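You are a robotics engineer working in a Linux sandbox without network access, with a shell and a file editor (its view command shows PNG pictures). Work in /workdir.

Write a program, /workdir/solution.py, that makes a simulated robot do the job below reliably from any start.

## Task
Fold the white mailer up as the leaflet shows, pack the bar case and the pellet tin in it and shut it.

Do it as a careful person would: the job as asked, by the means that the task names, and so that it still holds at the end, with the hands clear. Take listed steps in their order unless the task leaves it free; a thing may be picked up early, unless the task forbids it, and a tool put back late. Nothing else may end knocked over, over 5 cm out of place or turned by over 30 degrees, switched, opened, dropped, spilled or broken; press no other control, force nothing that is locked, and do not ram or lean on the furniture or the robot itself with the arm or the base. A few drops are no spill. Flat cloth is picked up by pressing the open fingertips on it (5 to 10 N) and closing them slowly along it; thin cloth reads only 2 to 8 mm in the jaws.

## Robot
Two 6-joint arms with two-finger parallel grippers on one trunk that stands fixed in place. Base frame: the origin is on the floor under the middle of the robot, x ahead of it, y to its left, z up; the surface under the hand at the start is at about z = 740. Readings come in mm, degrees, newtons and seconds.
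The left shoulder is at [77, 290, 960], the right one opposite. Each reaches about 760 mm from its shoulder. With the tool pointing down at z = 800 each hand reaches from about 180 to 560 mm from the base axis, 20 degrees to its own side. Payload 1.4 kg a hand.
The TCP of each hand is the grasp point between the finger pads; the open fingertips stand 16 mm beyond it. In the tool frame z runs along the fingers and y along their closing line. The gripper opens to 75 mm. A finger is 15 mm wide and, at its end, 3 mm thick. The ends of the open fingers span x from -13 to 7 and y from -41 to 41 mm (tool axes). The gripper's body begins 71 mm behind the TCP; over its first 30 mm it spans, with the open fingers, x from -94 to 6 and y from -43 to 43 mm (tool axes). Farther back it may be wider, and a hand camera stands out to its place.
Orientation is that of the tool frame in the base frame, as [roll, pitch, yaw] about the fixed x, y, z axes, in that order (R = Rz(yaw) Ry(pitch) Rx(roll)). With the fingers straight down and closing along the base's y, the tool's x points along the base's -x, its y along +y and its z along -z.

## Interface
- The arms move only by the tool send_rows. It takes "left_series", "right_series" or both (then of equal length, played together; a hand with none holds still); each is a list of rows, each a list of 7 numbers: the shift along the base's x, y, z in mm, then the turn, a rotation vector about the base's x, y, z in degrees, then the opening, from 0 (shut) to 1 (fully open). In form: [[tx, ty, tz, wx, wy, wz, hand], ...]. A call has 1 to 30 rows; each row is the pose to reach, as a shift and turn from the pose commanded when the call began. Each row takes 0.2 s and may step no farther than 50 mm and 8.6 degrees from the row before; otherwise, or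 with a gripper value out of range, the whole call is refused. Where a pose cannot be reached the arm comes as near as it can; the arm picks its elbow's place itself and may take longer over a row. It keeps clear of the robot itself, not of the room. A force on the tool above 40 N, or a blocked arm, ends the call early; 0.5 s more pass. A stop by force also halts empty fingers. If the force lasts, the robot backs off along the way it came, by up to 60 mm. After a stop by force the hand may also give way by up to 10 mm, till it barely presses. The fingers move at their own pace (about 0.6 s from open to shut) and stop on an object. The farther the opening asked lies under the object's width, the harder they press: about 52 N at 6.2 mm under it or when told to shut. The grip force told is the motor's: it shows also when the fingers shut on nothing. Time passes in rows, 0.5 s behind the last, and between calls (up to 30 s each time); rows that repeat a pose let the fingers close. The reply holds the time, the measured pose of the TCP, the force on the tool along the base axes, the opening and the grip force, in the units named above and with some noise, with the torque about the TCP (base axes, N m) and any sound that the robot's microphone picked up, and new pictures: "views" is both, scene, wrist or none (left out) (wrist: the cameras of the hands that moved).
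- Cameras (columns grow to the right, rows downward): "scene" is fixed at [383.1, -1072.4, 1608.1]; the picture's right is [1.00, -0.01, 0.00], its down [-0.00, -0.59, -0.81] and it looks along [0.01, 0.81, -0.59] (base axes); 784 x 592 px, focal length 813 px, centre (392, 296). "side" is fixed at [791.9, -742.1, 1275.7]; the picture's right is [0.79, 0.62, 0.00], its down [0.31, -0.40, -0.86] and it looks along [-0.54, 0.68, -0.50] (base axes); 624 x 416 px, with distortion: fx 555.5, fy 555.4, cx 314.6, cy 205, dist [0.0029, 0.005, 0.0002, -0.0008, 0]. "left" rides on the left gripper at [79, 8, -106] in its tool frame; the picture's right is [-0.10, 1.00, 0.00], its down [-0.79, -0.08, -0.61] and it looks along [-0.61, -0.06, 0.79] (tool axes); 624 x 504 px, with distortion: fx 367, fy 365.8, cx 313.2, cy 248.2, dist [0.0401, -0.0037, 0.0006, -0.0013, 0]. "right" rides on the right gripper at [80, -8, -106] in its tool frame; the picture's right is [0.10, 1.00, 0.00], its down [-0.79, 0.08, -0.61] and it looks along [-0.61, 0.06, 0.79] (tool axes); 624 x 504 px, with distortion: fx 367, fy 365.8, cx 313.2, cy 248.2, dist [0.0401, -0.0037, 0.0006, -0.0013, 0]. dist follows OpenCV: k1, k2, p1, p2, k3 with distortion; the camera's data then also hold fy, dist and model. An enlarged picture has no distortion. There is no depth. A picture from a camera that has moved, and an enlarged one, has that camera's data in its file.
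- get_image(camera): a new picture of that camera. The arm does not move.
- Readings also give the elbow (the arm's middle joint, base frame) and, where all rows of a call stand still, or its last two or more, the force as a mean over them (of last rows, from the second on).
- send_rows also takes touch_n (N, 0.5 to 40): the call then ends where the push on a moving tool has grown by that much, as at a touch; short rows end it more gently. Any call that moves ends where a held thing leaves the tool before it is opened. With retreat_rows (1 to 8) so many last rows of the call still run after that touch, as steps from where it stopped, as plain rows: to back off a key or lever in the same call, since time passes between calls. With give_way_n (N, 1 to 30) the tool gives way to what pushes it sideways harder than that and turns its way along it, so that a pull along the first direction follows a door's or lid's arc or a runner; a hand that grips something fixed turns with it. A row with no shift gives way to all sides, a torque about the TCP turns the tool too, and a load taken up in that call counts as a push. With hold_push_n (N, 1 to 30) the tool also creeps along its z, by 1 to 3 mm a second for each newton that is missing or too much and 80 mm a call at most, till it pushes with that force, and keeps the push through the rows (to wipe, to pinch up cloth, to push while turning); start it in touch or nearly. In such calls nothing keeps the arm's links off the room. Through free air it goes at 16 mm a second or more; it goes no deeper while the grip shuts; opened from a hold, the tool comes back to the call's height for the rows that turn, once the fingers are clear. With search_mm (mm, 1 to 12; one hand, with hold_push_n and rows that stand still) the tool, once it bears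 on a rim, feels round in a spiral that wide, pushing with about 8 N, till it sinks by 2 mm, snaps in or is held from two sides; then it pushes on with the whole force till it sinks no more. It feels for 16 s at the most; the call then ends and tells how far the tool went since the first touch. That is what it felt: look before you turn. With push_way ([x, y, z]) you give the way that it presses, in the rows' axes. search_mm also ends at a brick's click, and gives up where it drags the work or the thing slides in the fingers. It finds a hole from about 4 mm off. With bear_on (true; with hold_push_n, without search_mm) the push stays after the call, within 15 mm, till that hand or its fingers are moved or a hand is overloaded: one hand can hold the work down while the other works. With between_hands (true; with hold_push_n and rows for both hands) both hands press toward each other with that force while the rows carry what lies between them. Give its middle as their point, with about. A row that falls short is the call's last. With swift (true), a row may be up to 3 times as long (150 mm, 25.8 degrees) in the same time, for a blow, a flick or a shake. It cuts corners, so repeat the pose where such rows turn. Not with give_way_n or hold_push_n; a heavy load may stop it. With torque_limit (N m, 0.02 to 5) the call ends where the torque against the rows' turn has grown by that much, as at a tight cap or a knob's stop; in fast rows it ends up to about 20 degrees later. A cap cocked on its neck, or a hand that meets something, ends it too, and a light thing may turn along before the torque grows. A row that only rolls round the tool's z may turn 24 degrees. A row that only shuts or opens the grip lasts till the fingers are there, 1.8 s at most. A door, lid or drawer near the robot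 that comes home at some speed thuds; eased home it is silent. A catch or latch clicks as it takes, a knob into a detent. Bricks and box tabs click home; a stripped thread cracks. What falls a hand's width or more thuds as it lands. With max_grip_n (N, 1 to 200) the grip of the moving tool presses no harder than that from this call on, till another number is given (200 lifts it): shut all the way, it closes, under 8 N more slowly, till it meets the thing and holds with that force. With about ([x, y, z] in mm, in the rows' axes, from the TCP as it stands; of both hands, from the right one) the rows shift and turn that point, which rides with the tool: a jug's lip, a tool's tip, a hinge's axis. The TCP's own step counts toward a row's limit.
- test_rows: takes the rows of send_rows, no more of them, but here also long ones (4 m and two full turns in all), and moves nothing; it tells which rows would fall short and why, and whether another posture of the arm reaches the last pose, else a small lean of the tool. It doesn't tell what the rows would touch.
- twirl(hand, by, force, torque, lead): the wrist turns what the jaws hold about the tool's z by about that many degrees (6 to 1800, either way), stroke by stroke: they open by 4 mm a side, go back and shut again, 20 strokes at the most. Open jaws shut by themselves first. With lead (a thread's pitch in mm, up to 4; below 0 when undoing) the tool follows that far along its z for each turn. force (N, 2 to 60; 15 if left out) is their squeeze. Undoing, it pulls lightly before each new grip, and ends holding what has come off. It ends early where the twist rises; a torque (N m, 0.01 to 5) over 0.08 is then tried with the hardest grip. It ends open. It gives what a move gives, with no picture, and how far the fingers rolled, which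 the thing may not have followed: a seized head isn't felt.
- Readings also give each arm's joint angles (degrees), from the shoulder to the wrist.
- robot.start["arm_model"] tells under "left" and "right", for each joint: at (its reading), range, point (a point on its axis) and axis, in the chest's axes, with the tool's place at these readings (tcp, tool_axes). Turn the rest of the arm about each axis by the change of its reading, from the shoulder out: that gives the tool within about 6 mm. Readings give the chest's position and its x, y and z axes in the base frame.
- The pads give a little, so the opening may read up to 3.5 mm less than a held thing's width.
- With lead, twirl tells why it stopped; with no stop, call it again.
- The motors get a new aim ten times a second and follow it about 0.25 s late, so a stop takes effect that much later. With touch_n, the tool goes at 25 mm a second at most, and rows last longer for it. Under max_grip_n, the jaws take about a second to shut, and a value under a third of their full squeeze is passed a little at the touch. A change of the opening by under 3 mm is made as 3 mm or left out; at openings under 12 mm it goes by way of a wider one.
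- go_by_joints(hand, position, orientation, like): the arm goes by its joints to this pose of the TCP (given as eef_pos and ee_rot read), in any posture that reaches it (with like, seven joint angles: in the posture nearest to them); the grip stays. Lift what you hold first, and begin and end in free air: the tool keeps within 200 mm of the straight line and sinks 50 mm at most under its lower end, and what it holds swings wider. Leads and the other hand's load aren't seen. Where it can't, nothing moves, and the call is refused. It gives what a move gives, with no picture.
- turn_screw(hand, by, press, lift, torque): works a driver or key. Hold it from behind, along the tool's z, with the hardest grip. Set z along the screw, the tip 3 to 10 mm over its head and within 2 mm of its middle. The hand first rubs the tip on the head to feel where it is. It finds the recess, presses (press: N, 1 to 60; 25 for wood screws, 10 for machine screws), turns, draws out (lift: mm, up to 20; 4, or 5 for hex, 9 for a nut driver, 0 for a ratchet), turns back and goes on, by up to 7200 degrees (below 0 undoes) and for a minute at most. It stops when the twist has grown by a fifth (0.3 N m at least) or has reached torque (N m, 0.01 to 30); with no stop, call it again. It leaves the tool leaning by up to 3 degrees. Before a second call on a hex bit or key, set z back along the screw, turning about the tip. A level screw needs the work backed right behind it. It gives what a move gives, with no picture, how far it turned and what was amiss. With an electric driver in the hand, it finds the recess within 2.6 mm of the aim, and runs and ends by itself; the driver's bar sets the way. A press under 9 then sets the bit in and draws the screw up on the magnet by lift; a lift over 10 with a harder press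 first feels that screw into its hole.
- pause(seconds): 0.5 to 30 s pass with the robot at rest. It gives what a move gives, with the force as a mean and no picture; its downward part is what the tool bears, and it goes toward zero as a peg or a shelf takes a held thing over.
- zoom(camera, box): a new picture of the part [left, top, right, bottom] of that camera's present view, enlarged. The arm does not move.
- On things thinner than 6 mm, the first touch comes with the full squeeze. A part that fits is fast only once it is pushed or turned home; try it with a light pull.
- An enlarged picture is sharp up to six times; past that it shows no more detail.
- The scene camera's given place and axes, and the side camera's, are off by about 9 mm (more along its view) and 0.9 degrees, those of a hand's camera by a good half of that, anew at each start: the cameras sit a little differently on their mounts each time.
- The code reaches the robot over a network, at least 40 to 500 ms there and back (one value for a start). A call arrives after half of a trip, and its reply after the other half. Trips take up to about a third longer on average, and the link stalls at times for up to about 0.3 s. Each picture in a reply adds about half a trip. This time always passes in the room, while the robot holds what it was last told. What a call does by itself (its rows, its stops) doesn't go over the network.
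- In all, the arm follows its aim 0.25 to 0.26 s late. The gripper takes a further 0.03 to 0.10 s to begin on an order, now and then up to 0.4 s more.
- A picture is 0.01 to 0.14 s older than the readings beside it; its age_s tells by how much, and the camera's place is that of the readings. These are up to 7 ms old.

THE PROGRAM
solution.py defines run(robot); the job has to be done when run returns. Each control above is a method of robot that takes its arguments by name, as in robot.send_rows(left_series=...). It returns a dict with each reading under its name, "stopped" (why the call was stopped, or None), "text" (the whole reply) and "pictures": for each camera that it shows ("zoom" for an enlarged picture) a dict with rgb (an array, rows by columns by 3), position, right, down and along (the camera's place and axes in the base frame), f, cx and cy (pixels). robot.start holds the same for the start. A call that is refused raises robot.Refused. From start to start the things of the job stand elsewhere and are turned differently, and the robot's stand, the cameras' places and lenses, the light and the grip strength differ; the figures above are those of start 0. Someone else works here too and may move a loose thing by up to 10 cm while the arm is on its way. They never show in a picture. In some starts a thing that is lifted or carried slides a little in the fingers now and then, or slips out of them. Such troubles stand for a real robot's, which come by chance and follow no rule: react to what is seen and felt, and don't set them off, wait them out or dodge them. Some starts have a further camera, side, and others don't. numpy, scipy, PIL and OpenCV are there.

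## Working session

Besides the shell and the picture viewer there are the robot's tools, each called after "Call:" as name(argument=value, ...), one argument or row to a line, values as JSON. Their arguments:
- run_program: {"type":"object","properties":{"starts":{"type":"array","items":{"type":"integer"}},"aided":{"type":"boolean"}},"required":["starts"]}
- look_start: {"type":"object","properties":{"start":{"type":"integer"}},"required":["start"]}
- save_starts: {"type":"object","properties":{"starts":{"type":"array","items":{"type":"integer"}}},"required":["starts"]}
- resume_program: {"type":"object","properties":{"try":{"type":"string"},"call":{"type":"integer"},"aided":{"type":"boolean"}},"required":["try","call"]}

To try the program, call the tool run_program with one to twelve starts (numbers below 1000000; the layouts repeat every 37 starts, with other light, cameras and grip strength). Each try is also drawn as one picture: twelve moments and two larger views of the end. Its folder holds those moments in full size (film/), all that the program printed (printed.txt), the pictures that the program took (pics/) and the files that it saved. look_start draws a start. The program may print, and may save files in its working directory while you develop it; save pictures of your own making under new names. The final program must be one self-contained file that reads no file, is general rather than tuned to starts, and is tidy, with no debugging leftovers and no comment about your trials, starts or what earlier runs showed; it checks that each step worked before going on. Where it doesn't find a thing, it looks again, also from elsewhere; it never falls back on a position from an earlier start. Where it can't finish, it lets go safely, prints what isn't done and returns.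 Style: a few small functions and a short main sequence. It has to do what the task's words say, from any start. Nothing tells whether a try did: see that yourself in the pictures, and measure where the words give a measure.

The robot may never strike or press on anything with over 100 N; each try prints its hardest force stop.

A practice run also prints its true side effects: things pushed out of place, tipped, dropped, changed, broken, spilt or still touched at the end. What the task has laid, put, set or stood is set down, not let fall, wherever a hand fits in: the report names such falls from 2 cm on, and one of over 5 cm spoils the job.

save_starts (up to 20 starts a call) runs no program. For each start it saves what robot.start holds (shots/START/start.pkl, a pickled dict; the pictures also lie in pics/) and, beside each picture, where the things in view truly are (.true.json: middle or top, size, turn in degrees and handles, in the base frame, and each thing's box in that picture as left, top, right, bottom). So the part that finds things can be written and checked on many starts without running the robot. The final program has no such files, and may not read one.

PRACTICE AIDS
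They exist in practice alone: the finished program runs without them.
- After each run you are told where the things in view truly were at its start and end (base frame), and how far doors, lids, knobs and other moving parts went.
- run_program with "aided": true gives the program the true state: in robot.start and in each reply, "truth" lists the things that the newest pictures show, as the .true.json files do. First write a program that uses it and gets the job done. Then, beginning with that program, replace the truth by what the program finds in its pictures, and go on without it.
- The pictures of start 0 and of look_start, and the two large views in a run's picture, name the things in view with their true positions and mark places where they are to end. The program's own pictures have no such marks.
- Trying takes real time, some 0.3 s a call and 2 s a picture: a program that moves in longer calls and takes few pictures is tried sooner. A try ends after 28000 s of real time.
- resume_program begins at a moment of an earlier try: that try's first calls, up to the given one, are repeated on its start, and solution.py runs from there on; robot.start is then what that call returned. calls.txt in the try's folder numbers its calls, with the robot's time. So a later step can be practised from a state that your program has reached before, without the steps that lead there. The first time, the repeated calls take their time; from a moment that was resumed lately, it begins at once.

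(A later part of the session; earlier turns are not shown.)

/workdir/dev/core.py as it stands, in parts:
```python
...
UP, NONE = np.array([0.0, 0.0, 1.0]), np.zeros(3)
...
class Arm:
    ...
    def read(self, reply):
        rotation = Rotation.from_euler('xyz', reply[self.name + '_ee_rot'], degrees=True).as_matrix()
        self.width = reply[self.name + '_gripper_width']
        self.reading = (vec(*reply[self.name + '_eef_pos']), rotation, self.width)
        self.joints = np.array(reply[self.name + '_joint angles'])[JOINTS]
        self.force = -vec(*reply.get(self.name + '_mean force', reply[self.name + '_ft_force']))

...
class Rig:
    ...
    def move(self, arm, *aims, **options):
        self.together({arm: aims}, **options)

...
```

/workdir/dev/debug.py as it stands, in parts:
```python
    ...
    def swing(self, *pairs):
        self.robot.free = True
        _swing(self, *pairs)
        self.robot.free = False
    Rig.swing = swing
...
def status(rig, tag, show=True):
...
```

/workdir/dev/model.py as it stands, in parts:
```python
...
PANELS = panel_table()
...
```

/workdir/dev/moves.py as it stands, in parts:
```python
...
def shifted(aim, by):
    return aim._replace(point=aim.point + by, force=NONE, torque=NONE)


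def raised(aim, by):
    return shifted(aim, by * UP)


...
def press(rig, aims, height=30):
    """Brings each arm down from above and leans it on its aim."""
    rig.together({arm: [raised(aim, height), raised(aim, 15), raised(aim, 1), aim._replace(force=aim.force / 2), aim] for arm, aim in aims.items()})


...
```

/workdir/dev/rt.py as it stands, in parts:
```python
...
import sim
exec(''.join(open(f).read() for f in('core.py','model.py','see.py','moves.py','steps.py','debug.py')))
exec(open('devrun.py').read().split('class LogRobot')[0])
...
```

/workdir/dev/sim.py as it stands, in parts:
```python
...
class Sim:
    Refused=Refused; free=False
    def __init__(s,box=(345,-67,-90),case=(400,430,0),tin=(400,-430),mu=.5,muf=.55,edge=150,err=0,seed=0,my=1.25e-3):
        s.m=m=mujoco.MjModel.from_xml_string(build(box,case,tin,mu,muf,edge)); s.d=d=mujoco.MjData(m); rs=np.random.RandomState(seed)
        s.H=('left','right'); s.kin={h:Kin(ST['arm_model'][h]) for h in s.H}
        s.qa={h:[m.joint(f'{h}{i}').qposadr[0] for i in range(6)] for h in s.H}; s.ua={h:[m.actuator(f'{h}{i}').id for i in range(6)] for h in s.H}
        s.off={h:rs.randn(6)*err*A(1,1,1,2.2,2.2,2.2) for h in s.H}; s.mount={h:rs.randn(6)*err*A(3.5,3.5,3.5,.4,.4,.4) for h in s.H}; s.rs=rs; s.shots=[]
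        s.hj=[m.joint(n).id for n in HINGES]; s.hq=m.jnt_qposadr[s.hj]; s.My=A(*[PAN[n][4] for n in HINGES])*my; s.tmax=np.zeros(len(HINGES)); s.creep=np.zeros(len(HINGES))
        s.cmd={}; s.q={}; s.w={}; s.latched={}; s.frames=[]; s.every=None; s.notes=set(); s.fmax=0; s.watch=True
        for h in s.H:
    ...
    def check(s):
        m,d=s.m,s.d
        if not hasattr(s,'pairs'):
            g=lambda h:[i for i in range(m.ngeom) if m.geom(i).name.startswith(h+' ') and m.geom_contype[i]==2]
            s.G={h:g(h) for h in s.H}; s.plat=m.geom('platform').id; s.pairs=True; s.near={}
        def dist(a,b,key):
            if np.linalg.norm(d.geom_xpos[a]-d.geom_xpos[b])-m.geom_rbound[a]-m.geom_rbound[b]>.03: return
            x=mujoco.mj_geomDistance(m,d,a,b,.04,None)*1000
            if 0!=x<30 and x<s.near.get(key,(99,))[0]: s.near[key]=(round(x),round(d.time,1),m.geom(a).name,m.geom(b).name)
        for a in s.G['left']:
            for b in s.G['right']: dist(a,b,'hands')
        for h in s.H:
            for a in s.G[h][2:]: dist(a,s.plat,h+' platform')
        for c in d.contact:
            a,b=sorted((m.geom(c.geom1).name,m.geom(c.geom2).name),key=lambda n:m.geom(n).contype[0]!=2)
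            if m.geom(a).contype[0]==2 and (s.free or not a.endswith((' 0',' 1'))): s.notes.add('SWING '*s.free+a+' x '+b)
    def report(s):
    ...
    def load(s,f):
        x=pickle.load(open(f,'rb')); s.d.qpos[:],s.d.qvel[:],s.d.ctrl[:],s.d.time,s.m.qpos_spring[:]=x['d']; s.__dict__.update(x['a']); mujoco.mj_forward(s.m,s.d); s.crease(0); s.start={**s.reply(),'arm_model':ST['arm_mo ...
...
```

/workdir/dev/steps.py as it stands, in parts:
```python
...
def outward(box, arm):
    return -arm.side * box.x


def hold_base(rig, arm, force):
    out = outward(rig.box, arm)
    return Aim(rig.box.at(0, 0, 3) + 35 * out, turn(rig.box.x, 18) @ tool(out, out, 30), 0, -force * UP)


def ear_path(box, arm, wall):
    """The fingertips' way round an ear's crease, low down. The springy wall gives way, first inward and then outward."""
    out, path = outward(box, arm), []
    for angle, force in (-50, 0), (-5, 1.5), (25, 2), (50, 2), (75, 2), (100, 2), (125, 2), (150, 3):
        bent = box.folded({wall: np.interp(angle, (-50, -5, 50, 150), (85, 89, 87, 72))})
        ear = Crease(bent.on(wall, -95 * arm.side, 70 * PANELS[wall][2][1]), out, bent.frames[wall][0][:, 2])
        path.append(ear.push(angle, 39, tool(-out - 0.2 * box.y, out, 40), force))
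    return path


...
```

```bash
cd /workdir/dev; export OMP_NUM_THREADS=1; python3 rt.py 360,0,-90,front_wall=88,back_wall=88,lid=-20 ears1 'setattr(s,"every",1); fold_ears(rig,R,L)' '[((100,-420,260),(30,-60,40))]' | cut -c1-250
```

```text
ear: box 360,0,-90 FW88 BW88 lid-20 | at360,0,-90 FW74 BW86 lid-21 RFE156 | L -35,-2,6 e 0,-2,3 F 2,1,-20 | R 65,-40,22 e 2,-2,-1 F -4,-5,0
ear: at367,5,-86 FW88 BW109 RFE83 RBE4 RLW2 | L -40,2,6 e -5,2,3 F 2,2,-20 | R 76,65,31 e 13,27,7 F -11,2,-2 left j5 x tuck flap right camera x tuck flap right finger-1 2 x right lid wing
ears free: at360,1,-90 BW85 RBE2 RLW0 | L -96,1,124 e -1,1,1 F -2,-2,-0 | R 232,28,144 e 2,1,-0 F 1,4,0 left j5 x tuck flap right camera x tuck flap right finger-1 2 x right lid wing
merits [320, 308]:
seen: box 358,1,-90 FW86 BW86 lid-21 RFE84 RBE75 |
```

View /tmp/f.png

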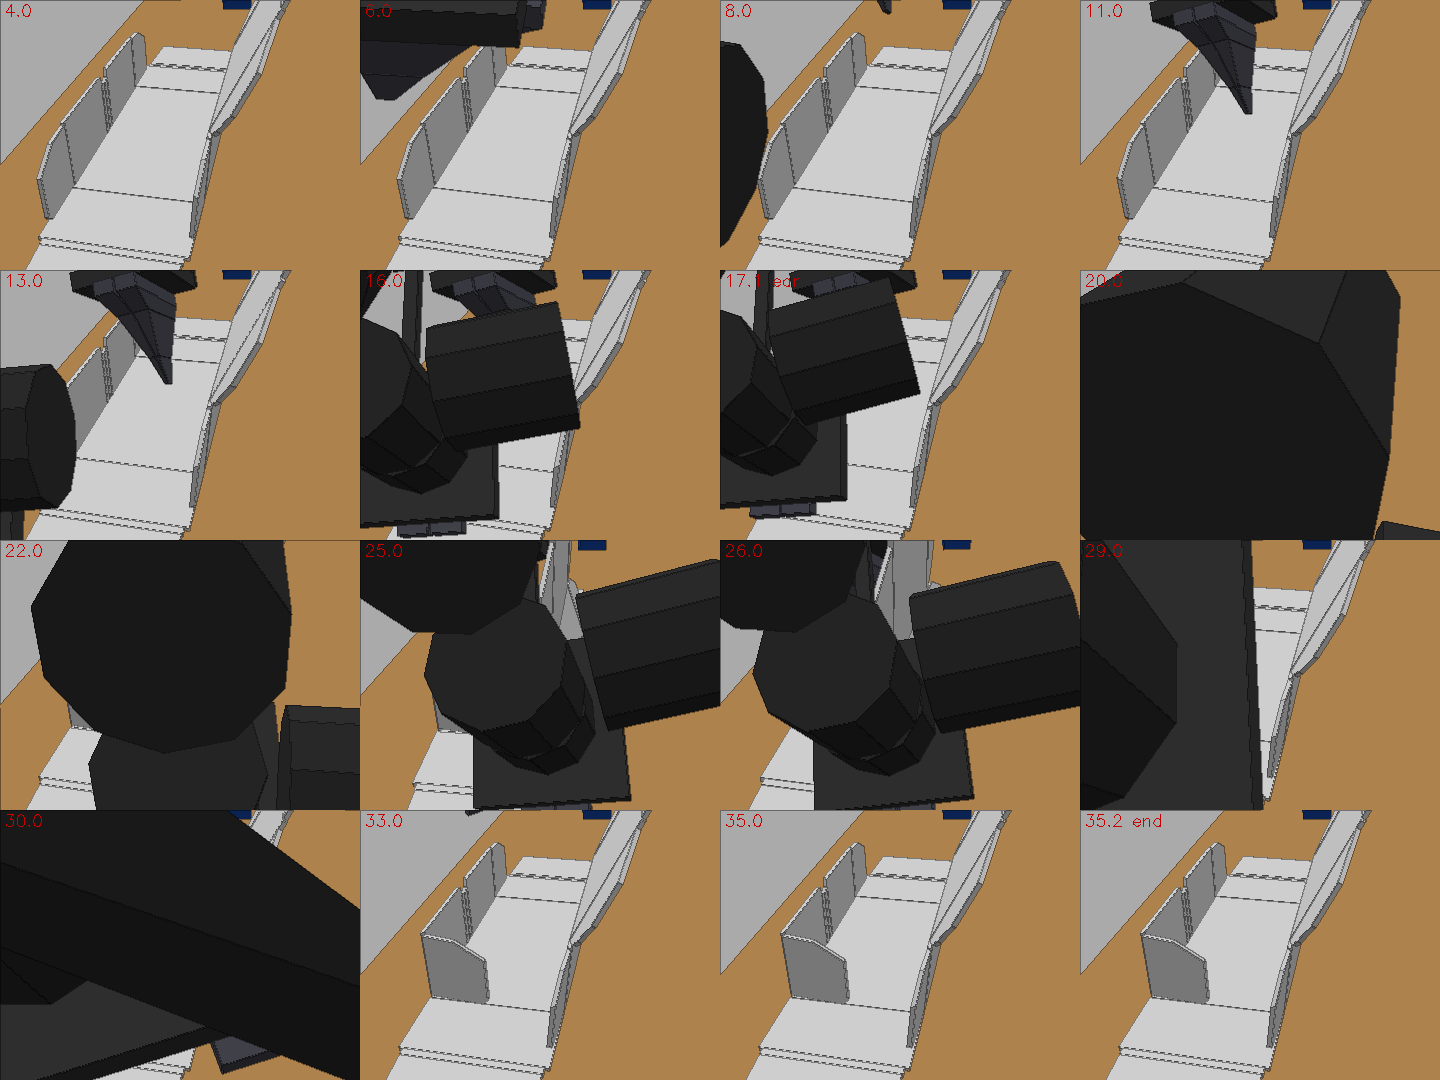

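```bash
cd /workdir/dev; export OMP_NUM_THREADS=1; cat > x3.py <<'E'
def trace(rig,worker,holder,wall):
    box, hold = rig.box, hold_base(rig, holder, 12)
    out, path = outward(box, worker), ear_path(box, worker, wall)
    clear = lambda aim: shifted(aim, (170 - (aim.point - box.centre) @ out) * out + 5 * UP)
    rig.swing((holder, raised(hold, 110)), (worker, raised(clear(path[0]), 50)))
    press(rig, {holder: hold}); rig.move(worker, clear(path[0]))
    for a in path: rig.move(worker,a,step=12); status(rig,'e')
E
python3 rt.py 360,0,-90,front_wall=88,back_wall=88,lid=-20 x 'exec(open("x3.py").read(),globals()); trace(rig,R,L,"back wall")' '[((330,-330,120),(60,-100,60))]' | cut -c1-250
```

```text
e: box 360,0,-90 FW88 BW88 lid-20 | at360,-0,-90 FW88 BW86 lid-21 | L -35,-2,6 e 0,-2,3 F 2,1,-20 | R 117,86,14 e -1,-1,-1 F -1,-4,1
e: BW95 RBE4 | R 133,55,16 e -1,-6,-1 F 1,-4,1
e: BW99 RBE16 | R 133,46,18 e 1,5,0 F -3,-7,2
e: at360,0,-90 RBE18 | R 131,45,20 e 8,19,1 F -6,-8,1
e: BW97 RBE21 | R 119,48,24 e 11,29,3 F -7,-8,1
e: | R 102,54,29 e 11,35,5 F -6,-8,0
e: at360,1,-90 BW107 lid-19 RBE10 | R 83,51,29 e 8,25,3 F -6,1,-2 right finger-1 2 x right lid wing right finger1 2 x right lid wing
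e: at362,1,-89 BW103 RBE6 | R 78,60,21 e 15,22,-2 F -9,2,-1 right camera x lid right finger-1 2 x right lid wing
```

```bash
cd /workdir/dev; export OMP_NUM_THREADS=1; python3 - <<'E'
s=open('steps.py').read()
s=s.replace("np.interp(angle, (-50, -5, 50, 150), (85, 89, 87, 72))})","min(90, box.folds[wall] + np.interp(angle, (-50, -5, 50, 150), (0, 6, 4, -10)))})").replace("70 * PANELS[wall][2][1])","63 * PANELS[wall][2][1])")
s=s.replace("(-50, 0), (-5, 1.5), (25, 2)","(-60, 0), (-5, 1.5), (25, 2)")
open('steps.py','w').write(s)
E
for w in 90 88 76; do python3 rt.py 360,0,-90,front_wall=$w,back_wall=$w,lid=-20 ears$w 'fold_ears(rig,R,L)' | grep "ear" | cut -c1-200; done
```

```text
ear: box 360,0,-90 FW90 BW90 lid-20 | at360,0,-90 FW85 BW88 lid-21 RFE156 | L -35,-2,6 e 0,-2,3 F 2,1,-20 | R 65,-35,12 e 3,-1,-2 F -4,-6,1
ear: at363,2,-88 FW90 BW79 RFE83 RBE151 | L -36,0,6 e -1,0,3 F 2,2,-19 | R 65,43,13 e 3,9,-1 F -3,3,-1 right rail x right lid wing
ears free: BW88 RBE80 | L -96,1,124 e -1,1,1 F -2,-2,-0 | R 232,27,135 e 2,1,-0 F 1,4,-0
ear: box 360,0,-90 FW88 BW88 lid-20 | at360,0,-90 FW82 BW86 lid-21 RFE156 | L -35,-2,6 e 0,-2,3 F 2,1,-20 | R 65,-35,13 e 3,-1,-2 F -4,-6,1
ear: FW88 BW76 RFE83 RBE155 | R 65,41,16 e 3,6,1 F -4,5,-3
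ears free: BW86 RBE83 | L -96,1,124 e -1,1,1 F -2,-2,-0 | R 232,27,135 e 2,1,-0 F 1,4,-0
ear: box 360,0,-90 FW76 BW76 lid-20 | at360,0,-90 FW69 BW73 lid-21 RFE156 | L -36,-1,6 e -1,-1,3 F 2,1,-20 | R 65,-40,17 e 3,-2,-2 F -4,-5,-0
ear: FW76 BW71 RFE83 RBE156 | R 67,43,19 e 4,6,-0 F -4,5,-3
ears free: BW73 RBE83 | L -96,1,124 e -1,1,1 F -2,-2,-0 | R 232,29,140 e 2,1,-0 F 1,4,0
```

```bash
cd /workdir/dev; export OMP_NUM_THREADS=1; python3 - <<'E'
s=open('sim.py').read()
s=s.replace("(s.free or not a.endswith((' 0',' 1'))): s.notes.add('SWING '*s.free+a+' x '+b)","((f:=a.split()[0] in s.free) or not a.endswith((' 0',' 1'))): s.notes.add('SWING '*f+a.replace('-1','').replace('finger1','finger')+' x '+b)").replace("free=False","free=()")
s=s.replace("if 0!=x<30 and","if 0!=x<22 and")
open('sim.py','w').write(s)
s=open('debug.py').read()
s=s.replace("self.robot.free = True","self.robot.free = [arm.name for arm, _ in pairs]").replace("self.robot.free = False","self.robot.free = ()")
open('debug.py','w').write(s)
E
python3 rt.py ears88 side1 'fold_side(rig,R,L)' | cut -c1-200
```

```text
under: box 359,-0,-90 FW86 BW86 lid-21 RFE84 RBE83 | at357,2,-89 FW90 BW86 lid-21 RFE83 RBE83 ROW6 RWT4 RIW3 | L -43,-57,30 e -3,-2,-3 F 1,-0,-14 w3 | R 205,-14,3 e 2,1,-2 F -3,-2,2
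righted: FW92 BW92 lid-7 ROW9 RWT0 RIW0 RLW5 | R 99,63,108 e -1,-2,-1 F -2,-5,1
under: FW90 BW86 lid-21 ROW15 RLW0 | R 201,-16,11 e -1,-1,0 F -2,-3,1
up: RFE89 RBE89 ROW85 RWT4 RIW3 | R 103,-16,107 e -2,-1,1 F -1,-4,0
over: RWT94 RIW8 | R 70,-9,62 e -0,-4,-3 F -3,2,-4
down: ROW89 RWT98 RIW52 | R 70,-7,32 e 5,-2,-1 F 2,-1,-5 w66
closing: RIW60 | R 86,-5,25 e -9,-0,0 F -0,2,-3 w25
pinched: RWT96 RIW84 | R 94,-5,24 e -1,-0,-1 F -1,1,-3 w10
dragged:
opened: | R 95,-7,21 e -0,-2,-4 F 1,-0,-1 w50
side free: | L -101,-54,153 e -1,1,1 F -2,-2,-1 w30 | R 156,-5,145 e 2,-0,1 F 1,-2,-1 w50
merits [352, 315]:
seen: box 355,1,-89 FW88 BW87 lid-22 RFE82 RBE82 ROW86 RWT95 RIW92 |
```

```bash
cd /workdir/runs; for d in 013_* 014_* 018_* 019_* 020_* 021_* 023_* 024_*; do echo $d $(stat -c %y $d/solution.py | cut -c12-19) $(stat -c %y $d/film.png | cut -c12-19) $(tail -1 $d/calls.txt); done; stat -c %y ../dev/vt.py
```

```text
013_start13 00:31:51 00:00:00 4 5.8 s send_rows
013_start24 00:31:55 00:00:00 2 3.9 s send_rows
013_start31 00:31:53 00:00:00 5 8.8 s send_rows
014_start13 00:46:32 00:00:00 25 32.5 s send_rows
014_start24 00:46:32 00:00:00 8 16.1 s send_rows
014_start31 00:46:33 00:00:00 9 18.2 s get_image
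018_start11 01:16:15 00:00:00 105 129.8 s zoom
018_start13 01:16:14 00:00:00 105 111.1 s zoom
019_start25 02:07:57 00:00:00 54 100.3 s get_image
019_start32 02:07:58 00:00:00 49 80.2 s get_image
019_start8 02:07:57 00:00:00 52 90.0 s get_image
020_start25 02:16:14 00:00:00 89 174.6 s get_image
021_start25 02:33:39 00:00:00 137 299.2 s get_image
023_start25 02:58:25 00:00:00 140 283.5 s get_image
024_start25 03:16:20 00:00:00 141 375.5 s get_image
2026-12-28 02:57:24.270470531 +0000
```

```bash
cd /workdir/dev; export OMP_NUM_THREADS=1; python3 rt.py side1 side2 'fold_ears(rig,L,R); fold_side(rig,L,R)' | cut -c1-170 | tail -4; python3 - <<'E'
exec(open('/workdir/dev/lay.py').read())
E
head -c 600 lay.py; python3 -c "
import pickle;print(pickle.load(open('/workdir/shots/24/start.pkl','rb'))['arm_model']['right']['range'])"; cat t2.py
```

```text
opened: | L -96,-6,21 e -1,-1,-4 F -0,-0,-1 w50
side free: | L -156,-6,145 e -1,-0,1 F -1,-2,-1 w50 | R 101,-54,153 e 1,1,1 F 2,-2,-1 w30
merits [367, 341]:
seen: box 355,2,-91 FW88 BW87 lid-22 RFE82 RBE82 ROW88 RWT95 RIW92 LFE82 LBE93 LOW86 LWT95 LIW92 |
0 ((317.0, -29.0, -44.0), (300.0, 367.0, -77.0), (401.0, -360.0, -40.0))
1 ((446.0, -101.0, -36.0), (391.0, 205.0, -145.0), (405.0, -374.0, -153.0))
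2 ((392.0, -37.0, -101.0), (518.0, 257.0, -82.0), (383.0, -373.0, 151.0))
3 ((483.0, -65.0, 2.0), (363.0, 310.0, 138.0), (533.0, -338.0, -179.0))
4 ((445.0, -132.0, -118.0), (571.0, 193.0, -64.0), (498.0, -456.0, 138.0))
5 ((391.0, -150.0, -172.0), (364.0, 141.0, -75.0), (284.0, -482.0, -37.0))
6 ((381.0, -90.0, -152.0), (241.0, 170.0, 152.0), (352.0, -415.0, 158.0))
7 ((409.0, 101.0, -136.0), (244.0, 333.0, -136.0), (288.0, -140.0, 99.0))
8 ((457.0, -141.0, -122.0), (524.0, 249.0, 125.0), (541.0, -434.0, 19.0))
9 ((399.0, 31.0, -97.0), (554.0, 251.0, -100.0), (410.0, -388.0, -139.0))
10 ((324.0, -133.0, -20.0), (345.0, 254.0, -24.0), (258.0, -318.0, 175.0))
11 ((395.0, 51.0, -20.0), (361.0, 461.0, 179.0), (345.0, -191.0, -72.0))
12 ((402.0, -111.0, -140.0), (490.0, 208.0, 85.0), (456.0, -500.0, 46.0))
13 ((324.0, 10.0, -97.0), (430.0, 322.0, -153.0), (478.0, -222.0, -60.0))
14 ((428.0, 92.0, -49.0), (429.0, 391.0, -119.0), (350.0, -211.0, -96.0))
15 ((428.0, 60.0, -149.0), (562.0, 292.0, -57.0), (343.0, -308.0, 123.0))
16 ((393.0, 46.0, -103.0), (326.0, 329.0, 161.0), (318.0, -239.0, 3.0))
17 ((378.0, 28.0, -102.0), (416.0, 371.0, -145.0), (482.0, -300.0, 41.0))
18 ((421.0, 50.0, -91.0), (316.0, 280.0, 22.0), (334.0, -201.0, -62.0))
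19 ((430.0, 81.0, -96.0), (541.0, 414.0, 45.0), (376.0, -247.0, 49.0))
20 ((466.0, 47.0, 158.0), (419.0, 293.0, -116.0), (518.0, -259.0, 48.0))
21 ((433.0, 8.0, 160.0), (526.0, 309.0, -174.0), (272.0, -395.0, -137.0))
22 ((350.0, -121.0, -62.0), (424.0, 221.0, 146.0), (214.0, -352.0, -1.0))
23 ((411.0, -41.0, -59.0), (463.0, 256.0, -31.0), (497.0, -313.0, 4.0))
24 ((345.0, -67.0, -90.0), (478.0, 192.0, -89.0), (399.0, -358.0, -109.0))
25 ((407.0, -8.0, -83.0), (676.0, 225.0, 100.0), (322.0, -237.0, -14.0))
26 ((379.0, 64.0, -99.0), (326.0, 379.0, 152.0), (451.0, -179.0, 127.0))
27 ((425.0, -40.0, -76.0), (513.0, 325.0, 32.0), (498.0, -349.0, -173.0))
28 ((326.0, 132.0, -59.0), (354.0, 422.0, -17.0), (266.0, -173.0, -136.0))
29 ((295.0, -10.0, -87.0), (456.0, 367.0, 36.0), (430.0, -239.0, 76.0))
30 ((458.0, 61.0, -119.0), (624.0, 416.0, -138.0), (681.0, -180.0, -73.0))
31 ((340.0, -176.0, -5.0), (277.0, 290.0, 70.0), (487.0, -362.0, -113.0))
32 ((377.0, -52.0, 52.0), (637.0, 322.0, -12.0), (435.0, -285.0, -128.0))
33 ((386.0, 22.0, 144.0), (343.0, 277.0, 143.0), (352.0, -340.0, -40.0))
34 ((403.0, 5.0, -106.0), (349.0, 300.0, 93.0), (272.0, -298.0, -3.0))
35 ((405.0, 5.0, 168.0), (276.0, 263.0, -176.0), (465.0, -329.0, -151.0))
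36 ((343.0, -28.0, 25.0), (480.0, 289.0, -110.0), (451.0, -184.0, 86.0))
import json,glob
LAY={}
for n in range(37):
    T={}
    for f in glob.glob(f'/workdir/shots/{n}/**/*.true.json',recursive=True):
        j=json.load(open(f)); j=j if isinstance(j,list) else j.get('things') or j.get('truth') or list(j.values())[0]
        for x in j: T[x['name']]=x
    g=lambda k:(*T[k]['centre'][:2],T[k].get('yaw',0)) if k in T else None
    LAY[n]=(g('white mailer'),g('bar case'),g('pellet tin'))
if __name__=='__main__':
    for n,l in LAY.items(): print(n,l)
[[-148.0, 173.0], [-88.0, 118.0], [0.0, 0.0], [2.0, 175.0], [-88.0, 88.0], [2.0, 178.0], [-118.0, 118.0]]
import sys,time
from sim import *
from lay import LAY
exec(''.join(open(f).read() for f in('core.py','model.py','see.py','moves.py','debug.py')))
for n in map(int,sys.argv[1:]):
  b=LAY[n][0]; print('--',n); s=Sim(box=b,case=(380,480,100),tin=(380,-480),edge=max(150,b[0]-175),err=1,seed=n); rig=Rig(s)
  try: find_blank(rig); line_up(rig)
  except Failed as x: print(x)
```

```bash
cd /workdir/dev; ls -la; wc -l *.py; ls /tmp/*.pkl /tmp/side* /tmp/ears* 2>/dev/null; ls ../runs
```

```text
total 220
drwxr-xr-x 3 agent agent  4096 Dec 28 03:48 .
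drwxr-xr-x 8 agent agent  4096 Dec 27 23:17 ..
-rw-r--r-- 1 agent agent  4395 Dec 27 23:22 base.py
-rw-r--r-- 1 agent agent  9786 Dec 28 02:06 core.py
-rw-r--r-- 1 agent agent  2137 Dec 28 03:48 debug.py
-rw-r--r-- 1 agent agent  2261 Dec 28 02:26 devrun.py
-rw-r--r-- 1 agent agent  2352 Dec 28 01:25 errfit.py
-rw-r--r-- 1 agent agent  4240 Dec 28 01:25 flat.py
-rw-r--r-- 1 agent agent  1446 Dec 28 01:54 fr.py
-rw-r--r-- 1 agent agent  1348 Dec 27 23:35 kin.py
-rw-r--r-- 1 agent agent   483 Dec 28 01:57 lay.py
-rw-r--r-- 1 agent agent   459 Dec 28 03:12 lg.py
-rw-r--r-- 1 agent agent   789 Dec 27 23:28 logrobot.py
-rw-r--r-- 1 agent agent   670 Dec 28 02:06 mk.py
-rwxr-xr-x 1 agent agent   105 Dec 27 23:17 mk.sh
-rw-r--r-- 1 agent agent  5696 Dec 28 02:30 model.py
-rw-r--r-- 1 agent agent   479 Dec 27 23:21 mont.py
-rw-r--r-- 1 agent agent 11247 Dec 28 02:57 moves.py
drwxr-xr-x 2 agent agent  4096 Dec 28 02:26 old
-rw-r--r-- 1 agent agent  1842 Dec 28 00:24 rect.py
-rw-r--r-- 1 agent agent  1207 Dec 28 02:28 rt.py
-rw-r--r-- 1 agent agent 13771 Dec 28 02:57 see.py
-rw-r--r-- 1 agent agent 19215 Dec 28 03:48 sim.py
-rw-r--r-- 1 agent agent 12218 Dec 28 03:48 steps.py
-rw-r--r-- 1 agent agent   443 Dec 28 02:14 t1.py
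-rw-r--r-- 1 agent agent   371 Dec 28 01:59 t2.py
-rw-r--r-- 1 agent agent   197 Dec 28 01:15 t3.py
-rw-r--r-- 1 agent agent   741 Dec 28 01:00 t4.py
-rw-r--r-- 1 agent agent   670 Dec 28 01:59 t5.py
-rw-r--r-- 1 agent agent   953 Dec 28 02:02 t6.py
-rw-r--r-- 1 agent agent  1619 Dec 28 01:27 tips.py
-rw-r--r-- 1 agent agent   922 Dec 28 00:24 top.py
-rw-r--r-- 1 agent agent  1572 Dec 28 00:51 truthsee.py
-rw-r--r-- 1 agent agent   889 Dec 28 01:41 v1.py
-rw-r--r-- 1 agent agent  2162 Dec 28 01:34 v2.py
-rw-r--r-- 1 agent agent  1873 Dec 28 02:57 vt.py
-rw-r--r-- 1 agent agent    97 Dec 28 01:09 x1.py
-rw-r--r-- 1 agent agent  1920 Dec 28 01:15 x2.py
-rw-r--r-- 1 agent agent   454 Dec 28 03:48 x3.py
    81 base.py
   221 core.py
    53 debug.py
    69 devrun.py
    36 errfit.py
    57 flat.py
    26 fr.py
    27 kin.py
    11 lay.py
     6 lg.py
    22 logrobot.py
     8 mk.py
   114 model.py
    10 mont.py
   248 moves.py
    24 rect.py
    21 rt.py
   224 see.py
   226 sim.py
   242 steps.py
     7 t1.py
     8 t2.py
     5 t3.py
    18 t4.py
    12 t5.py
    15 t6.py
    23 tips.py
    16 top.py
    49 truthsee.py
    12 v1.py
    30 v2.py
    27 vt.py
     7 x1.py
    35 x2.py
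     7 x3.py
  1997 total
/tmp/ears.rig
/tmp/ears.sim
/tmp/ears1.rig
/tmp/ears1.sim
/tmp/ears76.rig
/tmp/ears76.sim
/tmp/ears88.rig
/tmp/ears88.sim
/tmp/ears90.rig
/tmp/ears90.sim
/tmp/err_11.pkl
/tmp/err_13.pkl
/tmp/ims.pkl
/tmp/s_walls.pkl
/tmp/side.rig
/tmp/side.sim
/tmp/side1.rig
/tmp/side1.sim
/tmp/side2.rig
/tmp/side2.sim
003_start4
004_start0
005_start29
006_start13
006_start24
006_start29
007_start18
007_start24
007_start29
008_start13
008_start18
008_start24
009_start13
009_start18
009_start24
010_start24
011_start24
012_start24
013_start13
013_start24
013_start31
014_start13
014_start24
014_start31
015_start24
015_start31
016_start31
017_start11
018_start11
018_start13
019_start25
019_start32
019_start8
020_start25
021_start25
022_start25
023_start25
024_start25
```

```bash
cd /workdir/dev; cat core.py model.py
```

```text
"""Folds a roll-end mailer from its flat blank, packs the bar case and the pellet tin, and shuts it."""
from collections import namedtuple
from copy import deepcopy

import cv2
import numpy as np
from scipy.spatial.transform import Rotation

TABLE = 740.0
UP, NONE = np.array([0.0, 0.0, 1.0]), np.zeros(3)
COMPLIANCE = np.array([0.8, 0.77, 0.75, 5.2, 6.0, 6.0])  # of the joints, degrees per N m
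FRICTION = np.array([0.2, 0.36, 0.35, 0.3, 0.3, 0.25])  # by so many degrees a joint trails its command
JOINTS = [0, 1, 3, 4, 5, 6]  # the readings list one more joint, which is fixed


class Failed(Exception):
    """A step of the job could not be done."""


# ---------------------------------------------------------------- geometry

def vec(*values):
    return np.array(values, float)


def unit(v):
    return np.asarray(v, float) / np.linalg.norm(v)


def cos(degrees):
    return np.cos(np.radians(degrees))


def sin(degrees):
    return np.sin(np.radians(degrees))


def turn(axis, degrees):
    x, y, z = unit(axis)
    k = np.array([[0, -z, y], [z, 0, -x], [-y, x, 0]])
    return np.eye(3) + sin(degrees) * k + (1 - cos(degrees)) * k @ k


def rotvec(matrix):
    return np.degrees(Rotation.from_matrix(matrix).as_rotvec())


def from_rotvec(degrees):
    return Rotation.from_rotvec(np.radians(degrees)).as_matrix()


def heading(degrees):
    return vec(cos(degrees), sin(degrees), 0)


def tool(camera, lean=None, tilt=0):
    """Fingers down with the camera on the given side, then the wrist leant over by tilt toward lean."""
    x = unit(camera)
    upright = np.column_stack([x, np.cross(-UP, x), -UP])
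    return turn(np.cross(UP, lean), tilt) @ upright if tilt else upright


# ---------------------------------------------------------------- arms

# The end of a finger (+1 or -1 along the tool's y; 0 is midway between them) at point, pushing with force.
Aim = namedtuple('Aim', 'point axes width force finger torque', defaults=(0.0, NONE, 0, NONE))


def fingertip(width, finger):
    return vec(0, finger * (width / 2 + 1), 16)


class Arm:
    def __init__(self, name, start):
        model, chest = start['arm_model'][name], vec(*start['chest position'])
        self.name = name
        self.side = 1 if name == 'left' else -1
        self.zero, self.limits = np.array(model['at'])[JOINTS], np.array(model['range'])[JOINTS]
        self.pivots = np.array(model['point'])[JOINTS] + chest
        self.axes = np.array(model['axis'])[JOINTS]
        self.tcp, self.tool_axes = model['tcp'] + chest, np.array(model['tool_axes']).T
        self.offsets = np.zeros(6)  # true joint angles less their readings
        self.read(start)
        self.command = self.reading
        self.aim, self.wanted, self.travel = Aim(self.tip(), *self.reading[1:]), self.joints, np.zeros(6)

    def read(self, reply):
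        rotation = Rotation.from_euler('xyz', reply[self.name + '_ee_rot'], degrees=True).as_matrix()
        self.width = reply[self.name + '_gripper_width']
        self.reading = (vec(*reply[self.name + '_eef_pos']), rotation, self.width)
        self.joints = np.array(reply[self.name + '_joint angles'])[JOINTS]
        self.force = -vec(*reply.get(self.name + '_mean force', reply[self.name + '_ft_force']))

    def tip(self, finger=0):
        position, rotation, _ = self.forward(self.joints + self.offsets)
        return position + rotation @ fingertip(self.width, finger)

    def forward(self, joints):
        """The TCP, the tool's axes and the Jacobian (mm and radians) at these joint angles."""
        rotation, shift, pivots, axes = np.eye(3), np.zeros(3), [], []
        for pivot, axis, angle in zip(self.pivots, self.axes, joints - self.zero):
            pivots.append(rotation @ pivot + shift)
            axes.append(rotation @ axis)
            rotation = rotation @ turn(axis, angle)
            shift = pivots[-1] - rotation @ pivot
        position = rotation @ self.tcp + shift
        jacobian = np.vstack([np.cross(axes, position - pivots).T, np.transpose(axes)])
        return position, rotation @ self.tool_axes, jacobian

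    def solve(self, position, rotation):
        """Joint angles, wrist up, that come nearest to this pose, and by how many mm they miss it."""
        reach = position - self.pivots[0]
        joints = vec(-self.side * np.degrees(np.arctan2(reach[1], reach[0])), 35, 105, 50, 90, 0)
        scale = vec(1, 1, 1, 200, 200, 200)
        for _ in range(60):
            at, axes, jacobian = self.forward(joints)
            error = np.r_[position - at, np.radians(rotvec(rotation @ axes.T))] * scale
            if np.linalg.norm(error) < 0.02:
                break
            jacobian = jacobian * scale[:, None]
            step = np.degrees(np.linalg.solve(jacobian.T @ jacobian + 4 * np.eye(6), jacobian.T @ error))
            joints = np.clip(joints + step * min(1, 30 / abs(step).max()), *self.limits.T)
        return joints, np.linalg.norm(error)

    def reaches(self, aim):
        """Whether the arm gets to this aim with something to spare, its camera clear of the table and the robot's platform."""
        position = aim.point - aim.axes @ fingertip(aim.width, aim.finger)
        joints, miss = self.solve(position + 12 * unit(position - self.pivots[1]), aim.axes)
        x, _, z = position + aim.axes @ vec(102, 8 * self.side, -108)
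        return miss < 0.5 and (abs(joints[:, None] - self.limits) > 5).all() and z > TABLE + 25 and (x > 150 or z > 930)

    def lead_to(self, aim):
        """Joint angles to command for the next aim: the soft joints must be led past it, for its force and their friction."""
        offset = aim.axes @ fingertip(aim.width, aim.finger)
        joints, miss = self.solve(aim.point - offset, aim.axes)
        if miss > 5:
            raise Failed(f'the {self.name} hand cannot reach {np.round(aim.point)}')
        torque = self.forward(joints)[2].T @ np.r_[aim.force, np.cross(offset, aim.force) + aim.torque] / 1000
        self.aim, self.wanted, self.travel = aim, joints, np.clip(self.travel + (joints - self.wanted) / 0.2, -1, 1)
        return joints - self.offsets + torque * COMPLIANCE + self.travel * FRICTION

    def pose(self, joints):
        return (*self.forward(joints)[:2], self.aim.width)


def pose_gap(a, b):
    return np.linalg.norm(b[0] - a[0]), np.linalg.norm(rotvec(b[1] @ a[1].T)), abs(b[2] - a[2])


def between(a, b, share):
    rotation = from_rotvec(share * rotvec(b[1] @ a[1].T)) @ a[1]
    return a[0] + share * (b[0] - a[0]), rotation, a[2] + share * (b[2] - a[2])


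class Rig:
    """Both arms, moved through lists of aims."""

    def __init__(self, robot):
        self.robot = robot
        self.arms = self.left, self.right = Arm('left', robot.start), Arm('right', robot.start)
        self.belief, self.parked = Belief(), {}

    @property
    def box(self):
        return Mailer(self.belief.values)

    def note(self, reply):
        self.left.read(reply)
        self.right.read(reply)
        return reply

    def play(self, poses, hold=0, **options):
        """Sends each arm its list of poses, one a row."""
        count = max(map(len, poses.values())) + hold
        poses = {arm: rows + rows[-1:] * (count - len(rows)) for arm, rows in poses.items()}
        for first in range(0, count, 30):
            series = {arm.name + '_series': [
                [*map(float, p - arm.command[0]), *map(float, rotvec(r @ arm.command[1].T)), float(w / 75)]
                for p, r, w in rows[first:first + 30]] for arm, rows in poses.items()}
            reply = self.note(self.robot.send_rows(**series, **options))
            for arm, rows in poses.items():
                arm.command = rows[first:first + 30][-1]
                if reply['stopped']:
                    arm.command = (*arm.reading[:2], arm.command[2])
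            if reply['stopped']:
                raise Failed('a move was stopped: ' + str(reply['stopped']))

    def together(self, aims, step=30, **options):
        """Takes each arm along straight lines through its aims, in steps of at most this many mm."""
        rows = {arm: [arm.command] for arm in aims}
        for stage in zip(*aims.values()):
            legs = {arm: (rows[arm][-1], arm.pose(arm.lead_to(aim))) for arm, aim in zip(aims, stage)}
            count = max(1, *(int(np.ceil(np.divide(pose_gap(*leg), (step, 8, 25)).max())) for leg in legs.values()))
            for arm, leg in legs.items():
                rows[arm] += [between(*leg, (i + 1) / count) for i in range(count)]
        self.play({arm: poses[1:] for arm, poses in rows.items()}, **options)

    def move(self, arm, *aims, **options):
        self.together({arm: aims}, **options)

    def swing_rows(self, arm, aim):
        """Rows through free air that turn every joint evenly, so that none meets its limit on the way."""
        first, last = arm.solve(*arm.command[:2])[0], arm.lead_to(aim)
        fine = [arm.pose(first + s * (last - first)) for s in np.linspace(0, 1, 121)]
        floor = min(fine[0][0][2], fine[-1][0][2])
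        fine = [(vec(p[0], p[1], max(p[2], floor)), r, w) for p, r, w in fine]
        rows = [arm.command]
        for pose, following in zip(fine, fine[1:]):
            shift, angle, _ = pose_gap(rows[-1], following)
            if shift > 48 or angle > 8.4:
                rows.append(pose)
        return rows[1:] + fine[-1:]

    def swing(self, *pairs):
        """Takes each (arm, aim) through free air, all at once."""
        self.play({arm: self.swing_rows(arm, aim) for arm, aim in pairs}, hold=1)
        for arm, _ in pairs:
            shift, angle, _ = pose_gap(arm.command, arm.reading)
            if shift > 15 or angle > 5:
                print('short', arm.name, shift, angle)
                arm.command = (*arm.reading[:2], arm.command[2])


# ---------------------------------------------------------------- the mailer

def mirrored(points, x=1, y=1):
    return [(px * x, py * y) for px, py in points]


def both_halves(points, x=1, y=1):
    return points + mirrored(points, x, y)[::-1]


def panel_table():
    """Name: parent, a point of the crease, the way out from it, outline. Flat blank, mm, x to the right, y to the lid."""
    notch = [(11 * cos(a), 11 * sin(a) - 115) for a in (0, 35, 70)]
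    tuck = [(57.5 + 25 * cos(a), 250 + 25 * sin(a)) for a in (0, 22, 45, 68, 90)]
    ear = [(95, 57.5), (141, 57.5), (145, 61.5), (145, 97.5), (120, 111.5), (95, 113)]
    wing = [(86.8, 118.5), (97, 120.5), (110, 127.5), (122, 138.5), (139, 162.5), (139, 195.5), (86.8, 213.5)]
    inner = [(166.1, 51.5), (225, 48.7), (225, 38.5), (228, 37), (228, 20), (225, 18.5)]
    table = {'base': (None, (0, 0), (1, 0), both_halves([(98.2, -54), (98.2, 54)], x=-1)),
             'front wall': ('base', (0, -54), (0, -1), both_halves([(95, -54), (95, -115)] + notch, x=-1)),
             'back wall': ('base', (0, 54), (0, 1), both_halves([(95, 54), (95, 115)], x=-1)),
             'lid': ('back wall', (0, 115), (0, 1), both_halves([(86.8, 115), (86.8, 219.5)], x=-1)),
             'tuck flap': ('lid', (0, 219.5), (0, 1), both_halves([(82.5, 219.5)] + tuck, x=-1))}
    for side, s in ('right', 1), ('left', -1):
        for name, parent, y, outline in (
                ('front ear', 'front wall', -85, mirrored(ear, y=-1)), ('back ear', 'back wall', 85, ear),
                ('lid wing', 'lid', 166, wing), ('outer wall', 'base', 0, both_halves([(98.2, 55.5), (159.3, 55.5)], y=-1)),
                ('wall top', side + ' outer wall', 0, both_halves([(159.3, 52), (166.1, 52)], y=-1)),
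                ('inner wall', side + ' wall top', 0, both_halves(inner, y=-1))):
            table[f'{side} {name}'] = (parent, (outline[0][0] * s, y), (s, 0), mirrored(outline, x=s))
    return table


HALF_CARD = 1.5
PANELS = panel_table()
SLOTS = [mirrored([(89.5, 17), (92.8, 17), (92.8, 40), (89.5, 40)], x, y) for x in (1, -1) for y in (1, -1)]
HINGES = list(PANELS)[1:]
CORNERS = [mirrored(pair, x) for x in (1, -1) for pair in (  # inner corners of the blank that face each other
    [(91, 221), (-152, -62)], [(152, 62), (-152, -62)], [(91, 221), (0, -109)])]


def panel_map():
    """The flat blank as a picture of panel numbers, two pixels a mm."""
    numbers = np.full((1200, 1200), 255, np.uint8)
    for number, outline in [*enumerate(panel[3] for panel in PANELS.values()), *((255, slot) for slot in SLOTS)]:
        cv2.fillPoly(numbers, [np.int32(np.round(2 * np.array(outline) + 600))], number)
    return numbers


def panel_at(points):
    columns, rows = np.clip(np.round(2 * points[..., :2] + 600), 0, 1199).astype(int).T
    return PANEL_MAP[rows, columns].T


def edge_points():
    """Points along all edges of the panels: the panel's number, the point, the way out, and whether it is a cut edge."""
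    found = []
    outlines = [(number, panel[3], 1) for number, panel in enumerate(PANELS.values())] + [(0, slot, -1) for slot in SLOTS]
    for number, outline, way in outlines:
        corners = np.array([(*corner, 0) for corner in outline])
        way *= np.sign(cv2.contourArea(np.float32(outline), True))
        for a, b in zip(corners, np.roll(corners, -1, 0)):
            count = max(1, int(np.linalg.norm(b - a) / 4))
            found += [(number, a + (b - a) * (i + 0.5) / count, way * unit(np.cross(b - a, UP))) for i in range(count)]
    numbers, points, outward = map(np.array, zip(*found))
    return numbers, points, outward, panel_at(points + outward) == 255


def lineage(name):
    return [name] + lineage(PANELS[name][0]) if name else []


PANEL_MAP = panel_map()
EDGES = edge_points()
MOVES_WITH = np.array([[hinge in lineage(name) for hinge in HINGES] for name in PANELS])


class Mailer:
    """The mailer with its base at x, y and yaw, and its creases folded by these angles."""

    def __init__(self, values):
        self.centre, self.yaw = vec(values[0], values[1], TABLE), values[2]
        self.axes = turn(UP, self.yaw)
        self.x, self.y = self.axes.T[:2]
        self.folds = dict(zip(HINGES, values[3:]))
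        self.frames, self.hinges = {'base': (self.axes, self.at(0, 0, HALF_CARD))}, []
        for name, angle in self.folds.items():
            parent, crease, out, _ = PANELS[name]
            axes, shift = self.frames[parent]
            crease, axis = vec(*crease, 0), vec(out[1], -out[0], 0)
            own = axes @ turn(axis, angle)
            self.frames[name] = own, shift + (axes - own) @ crease
            self.hinges.append((shift + axes @ crease, axes @ axis))

    def folded(self, folds):
        return Mailer(np.r_[self.centre[:2], self.yaw, list((self.folds | folds).values())])

    def at(self, x, y, z=0):
        return self.centre + self.axes @ vec(x, y, z)

    def on(self, panel, x, y, z=0):
        """Where the point x, y of the flat blank has got to, z above the middle of the card."""
        axes, shift = self.frames[panel]
        return shift + axes @ vec(x, y, z)

    def cover(self, eye, points):
        """How far the first panel on each line of sight lies in front of its point (very negative: there is none)."""
        axes, shifts = map(np.array, zip(*self.frames.values()))
        start = np.einsum('kij,ki->kj', axes, eye - shifts)[:, None]
        way = (points - eye) @ axes
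        share = -start[..., 2] / (way[..., 2] + 1e-9)
        hit = (panel_at(start + share[..., None] * way) == np.arange(len(axes))[:, None]) & (share > 0)
        return np.where(hit, 1 - share, -9).max(0) * np.linalg.norm(points - eye, axis=1)
```

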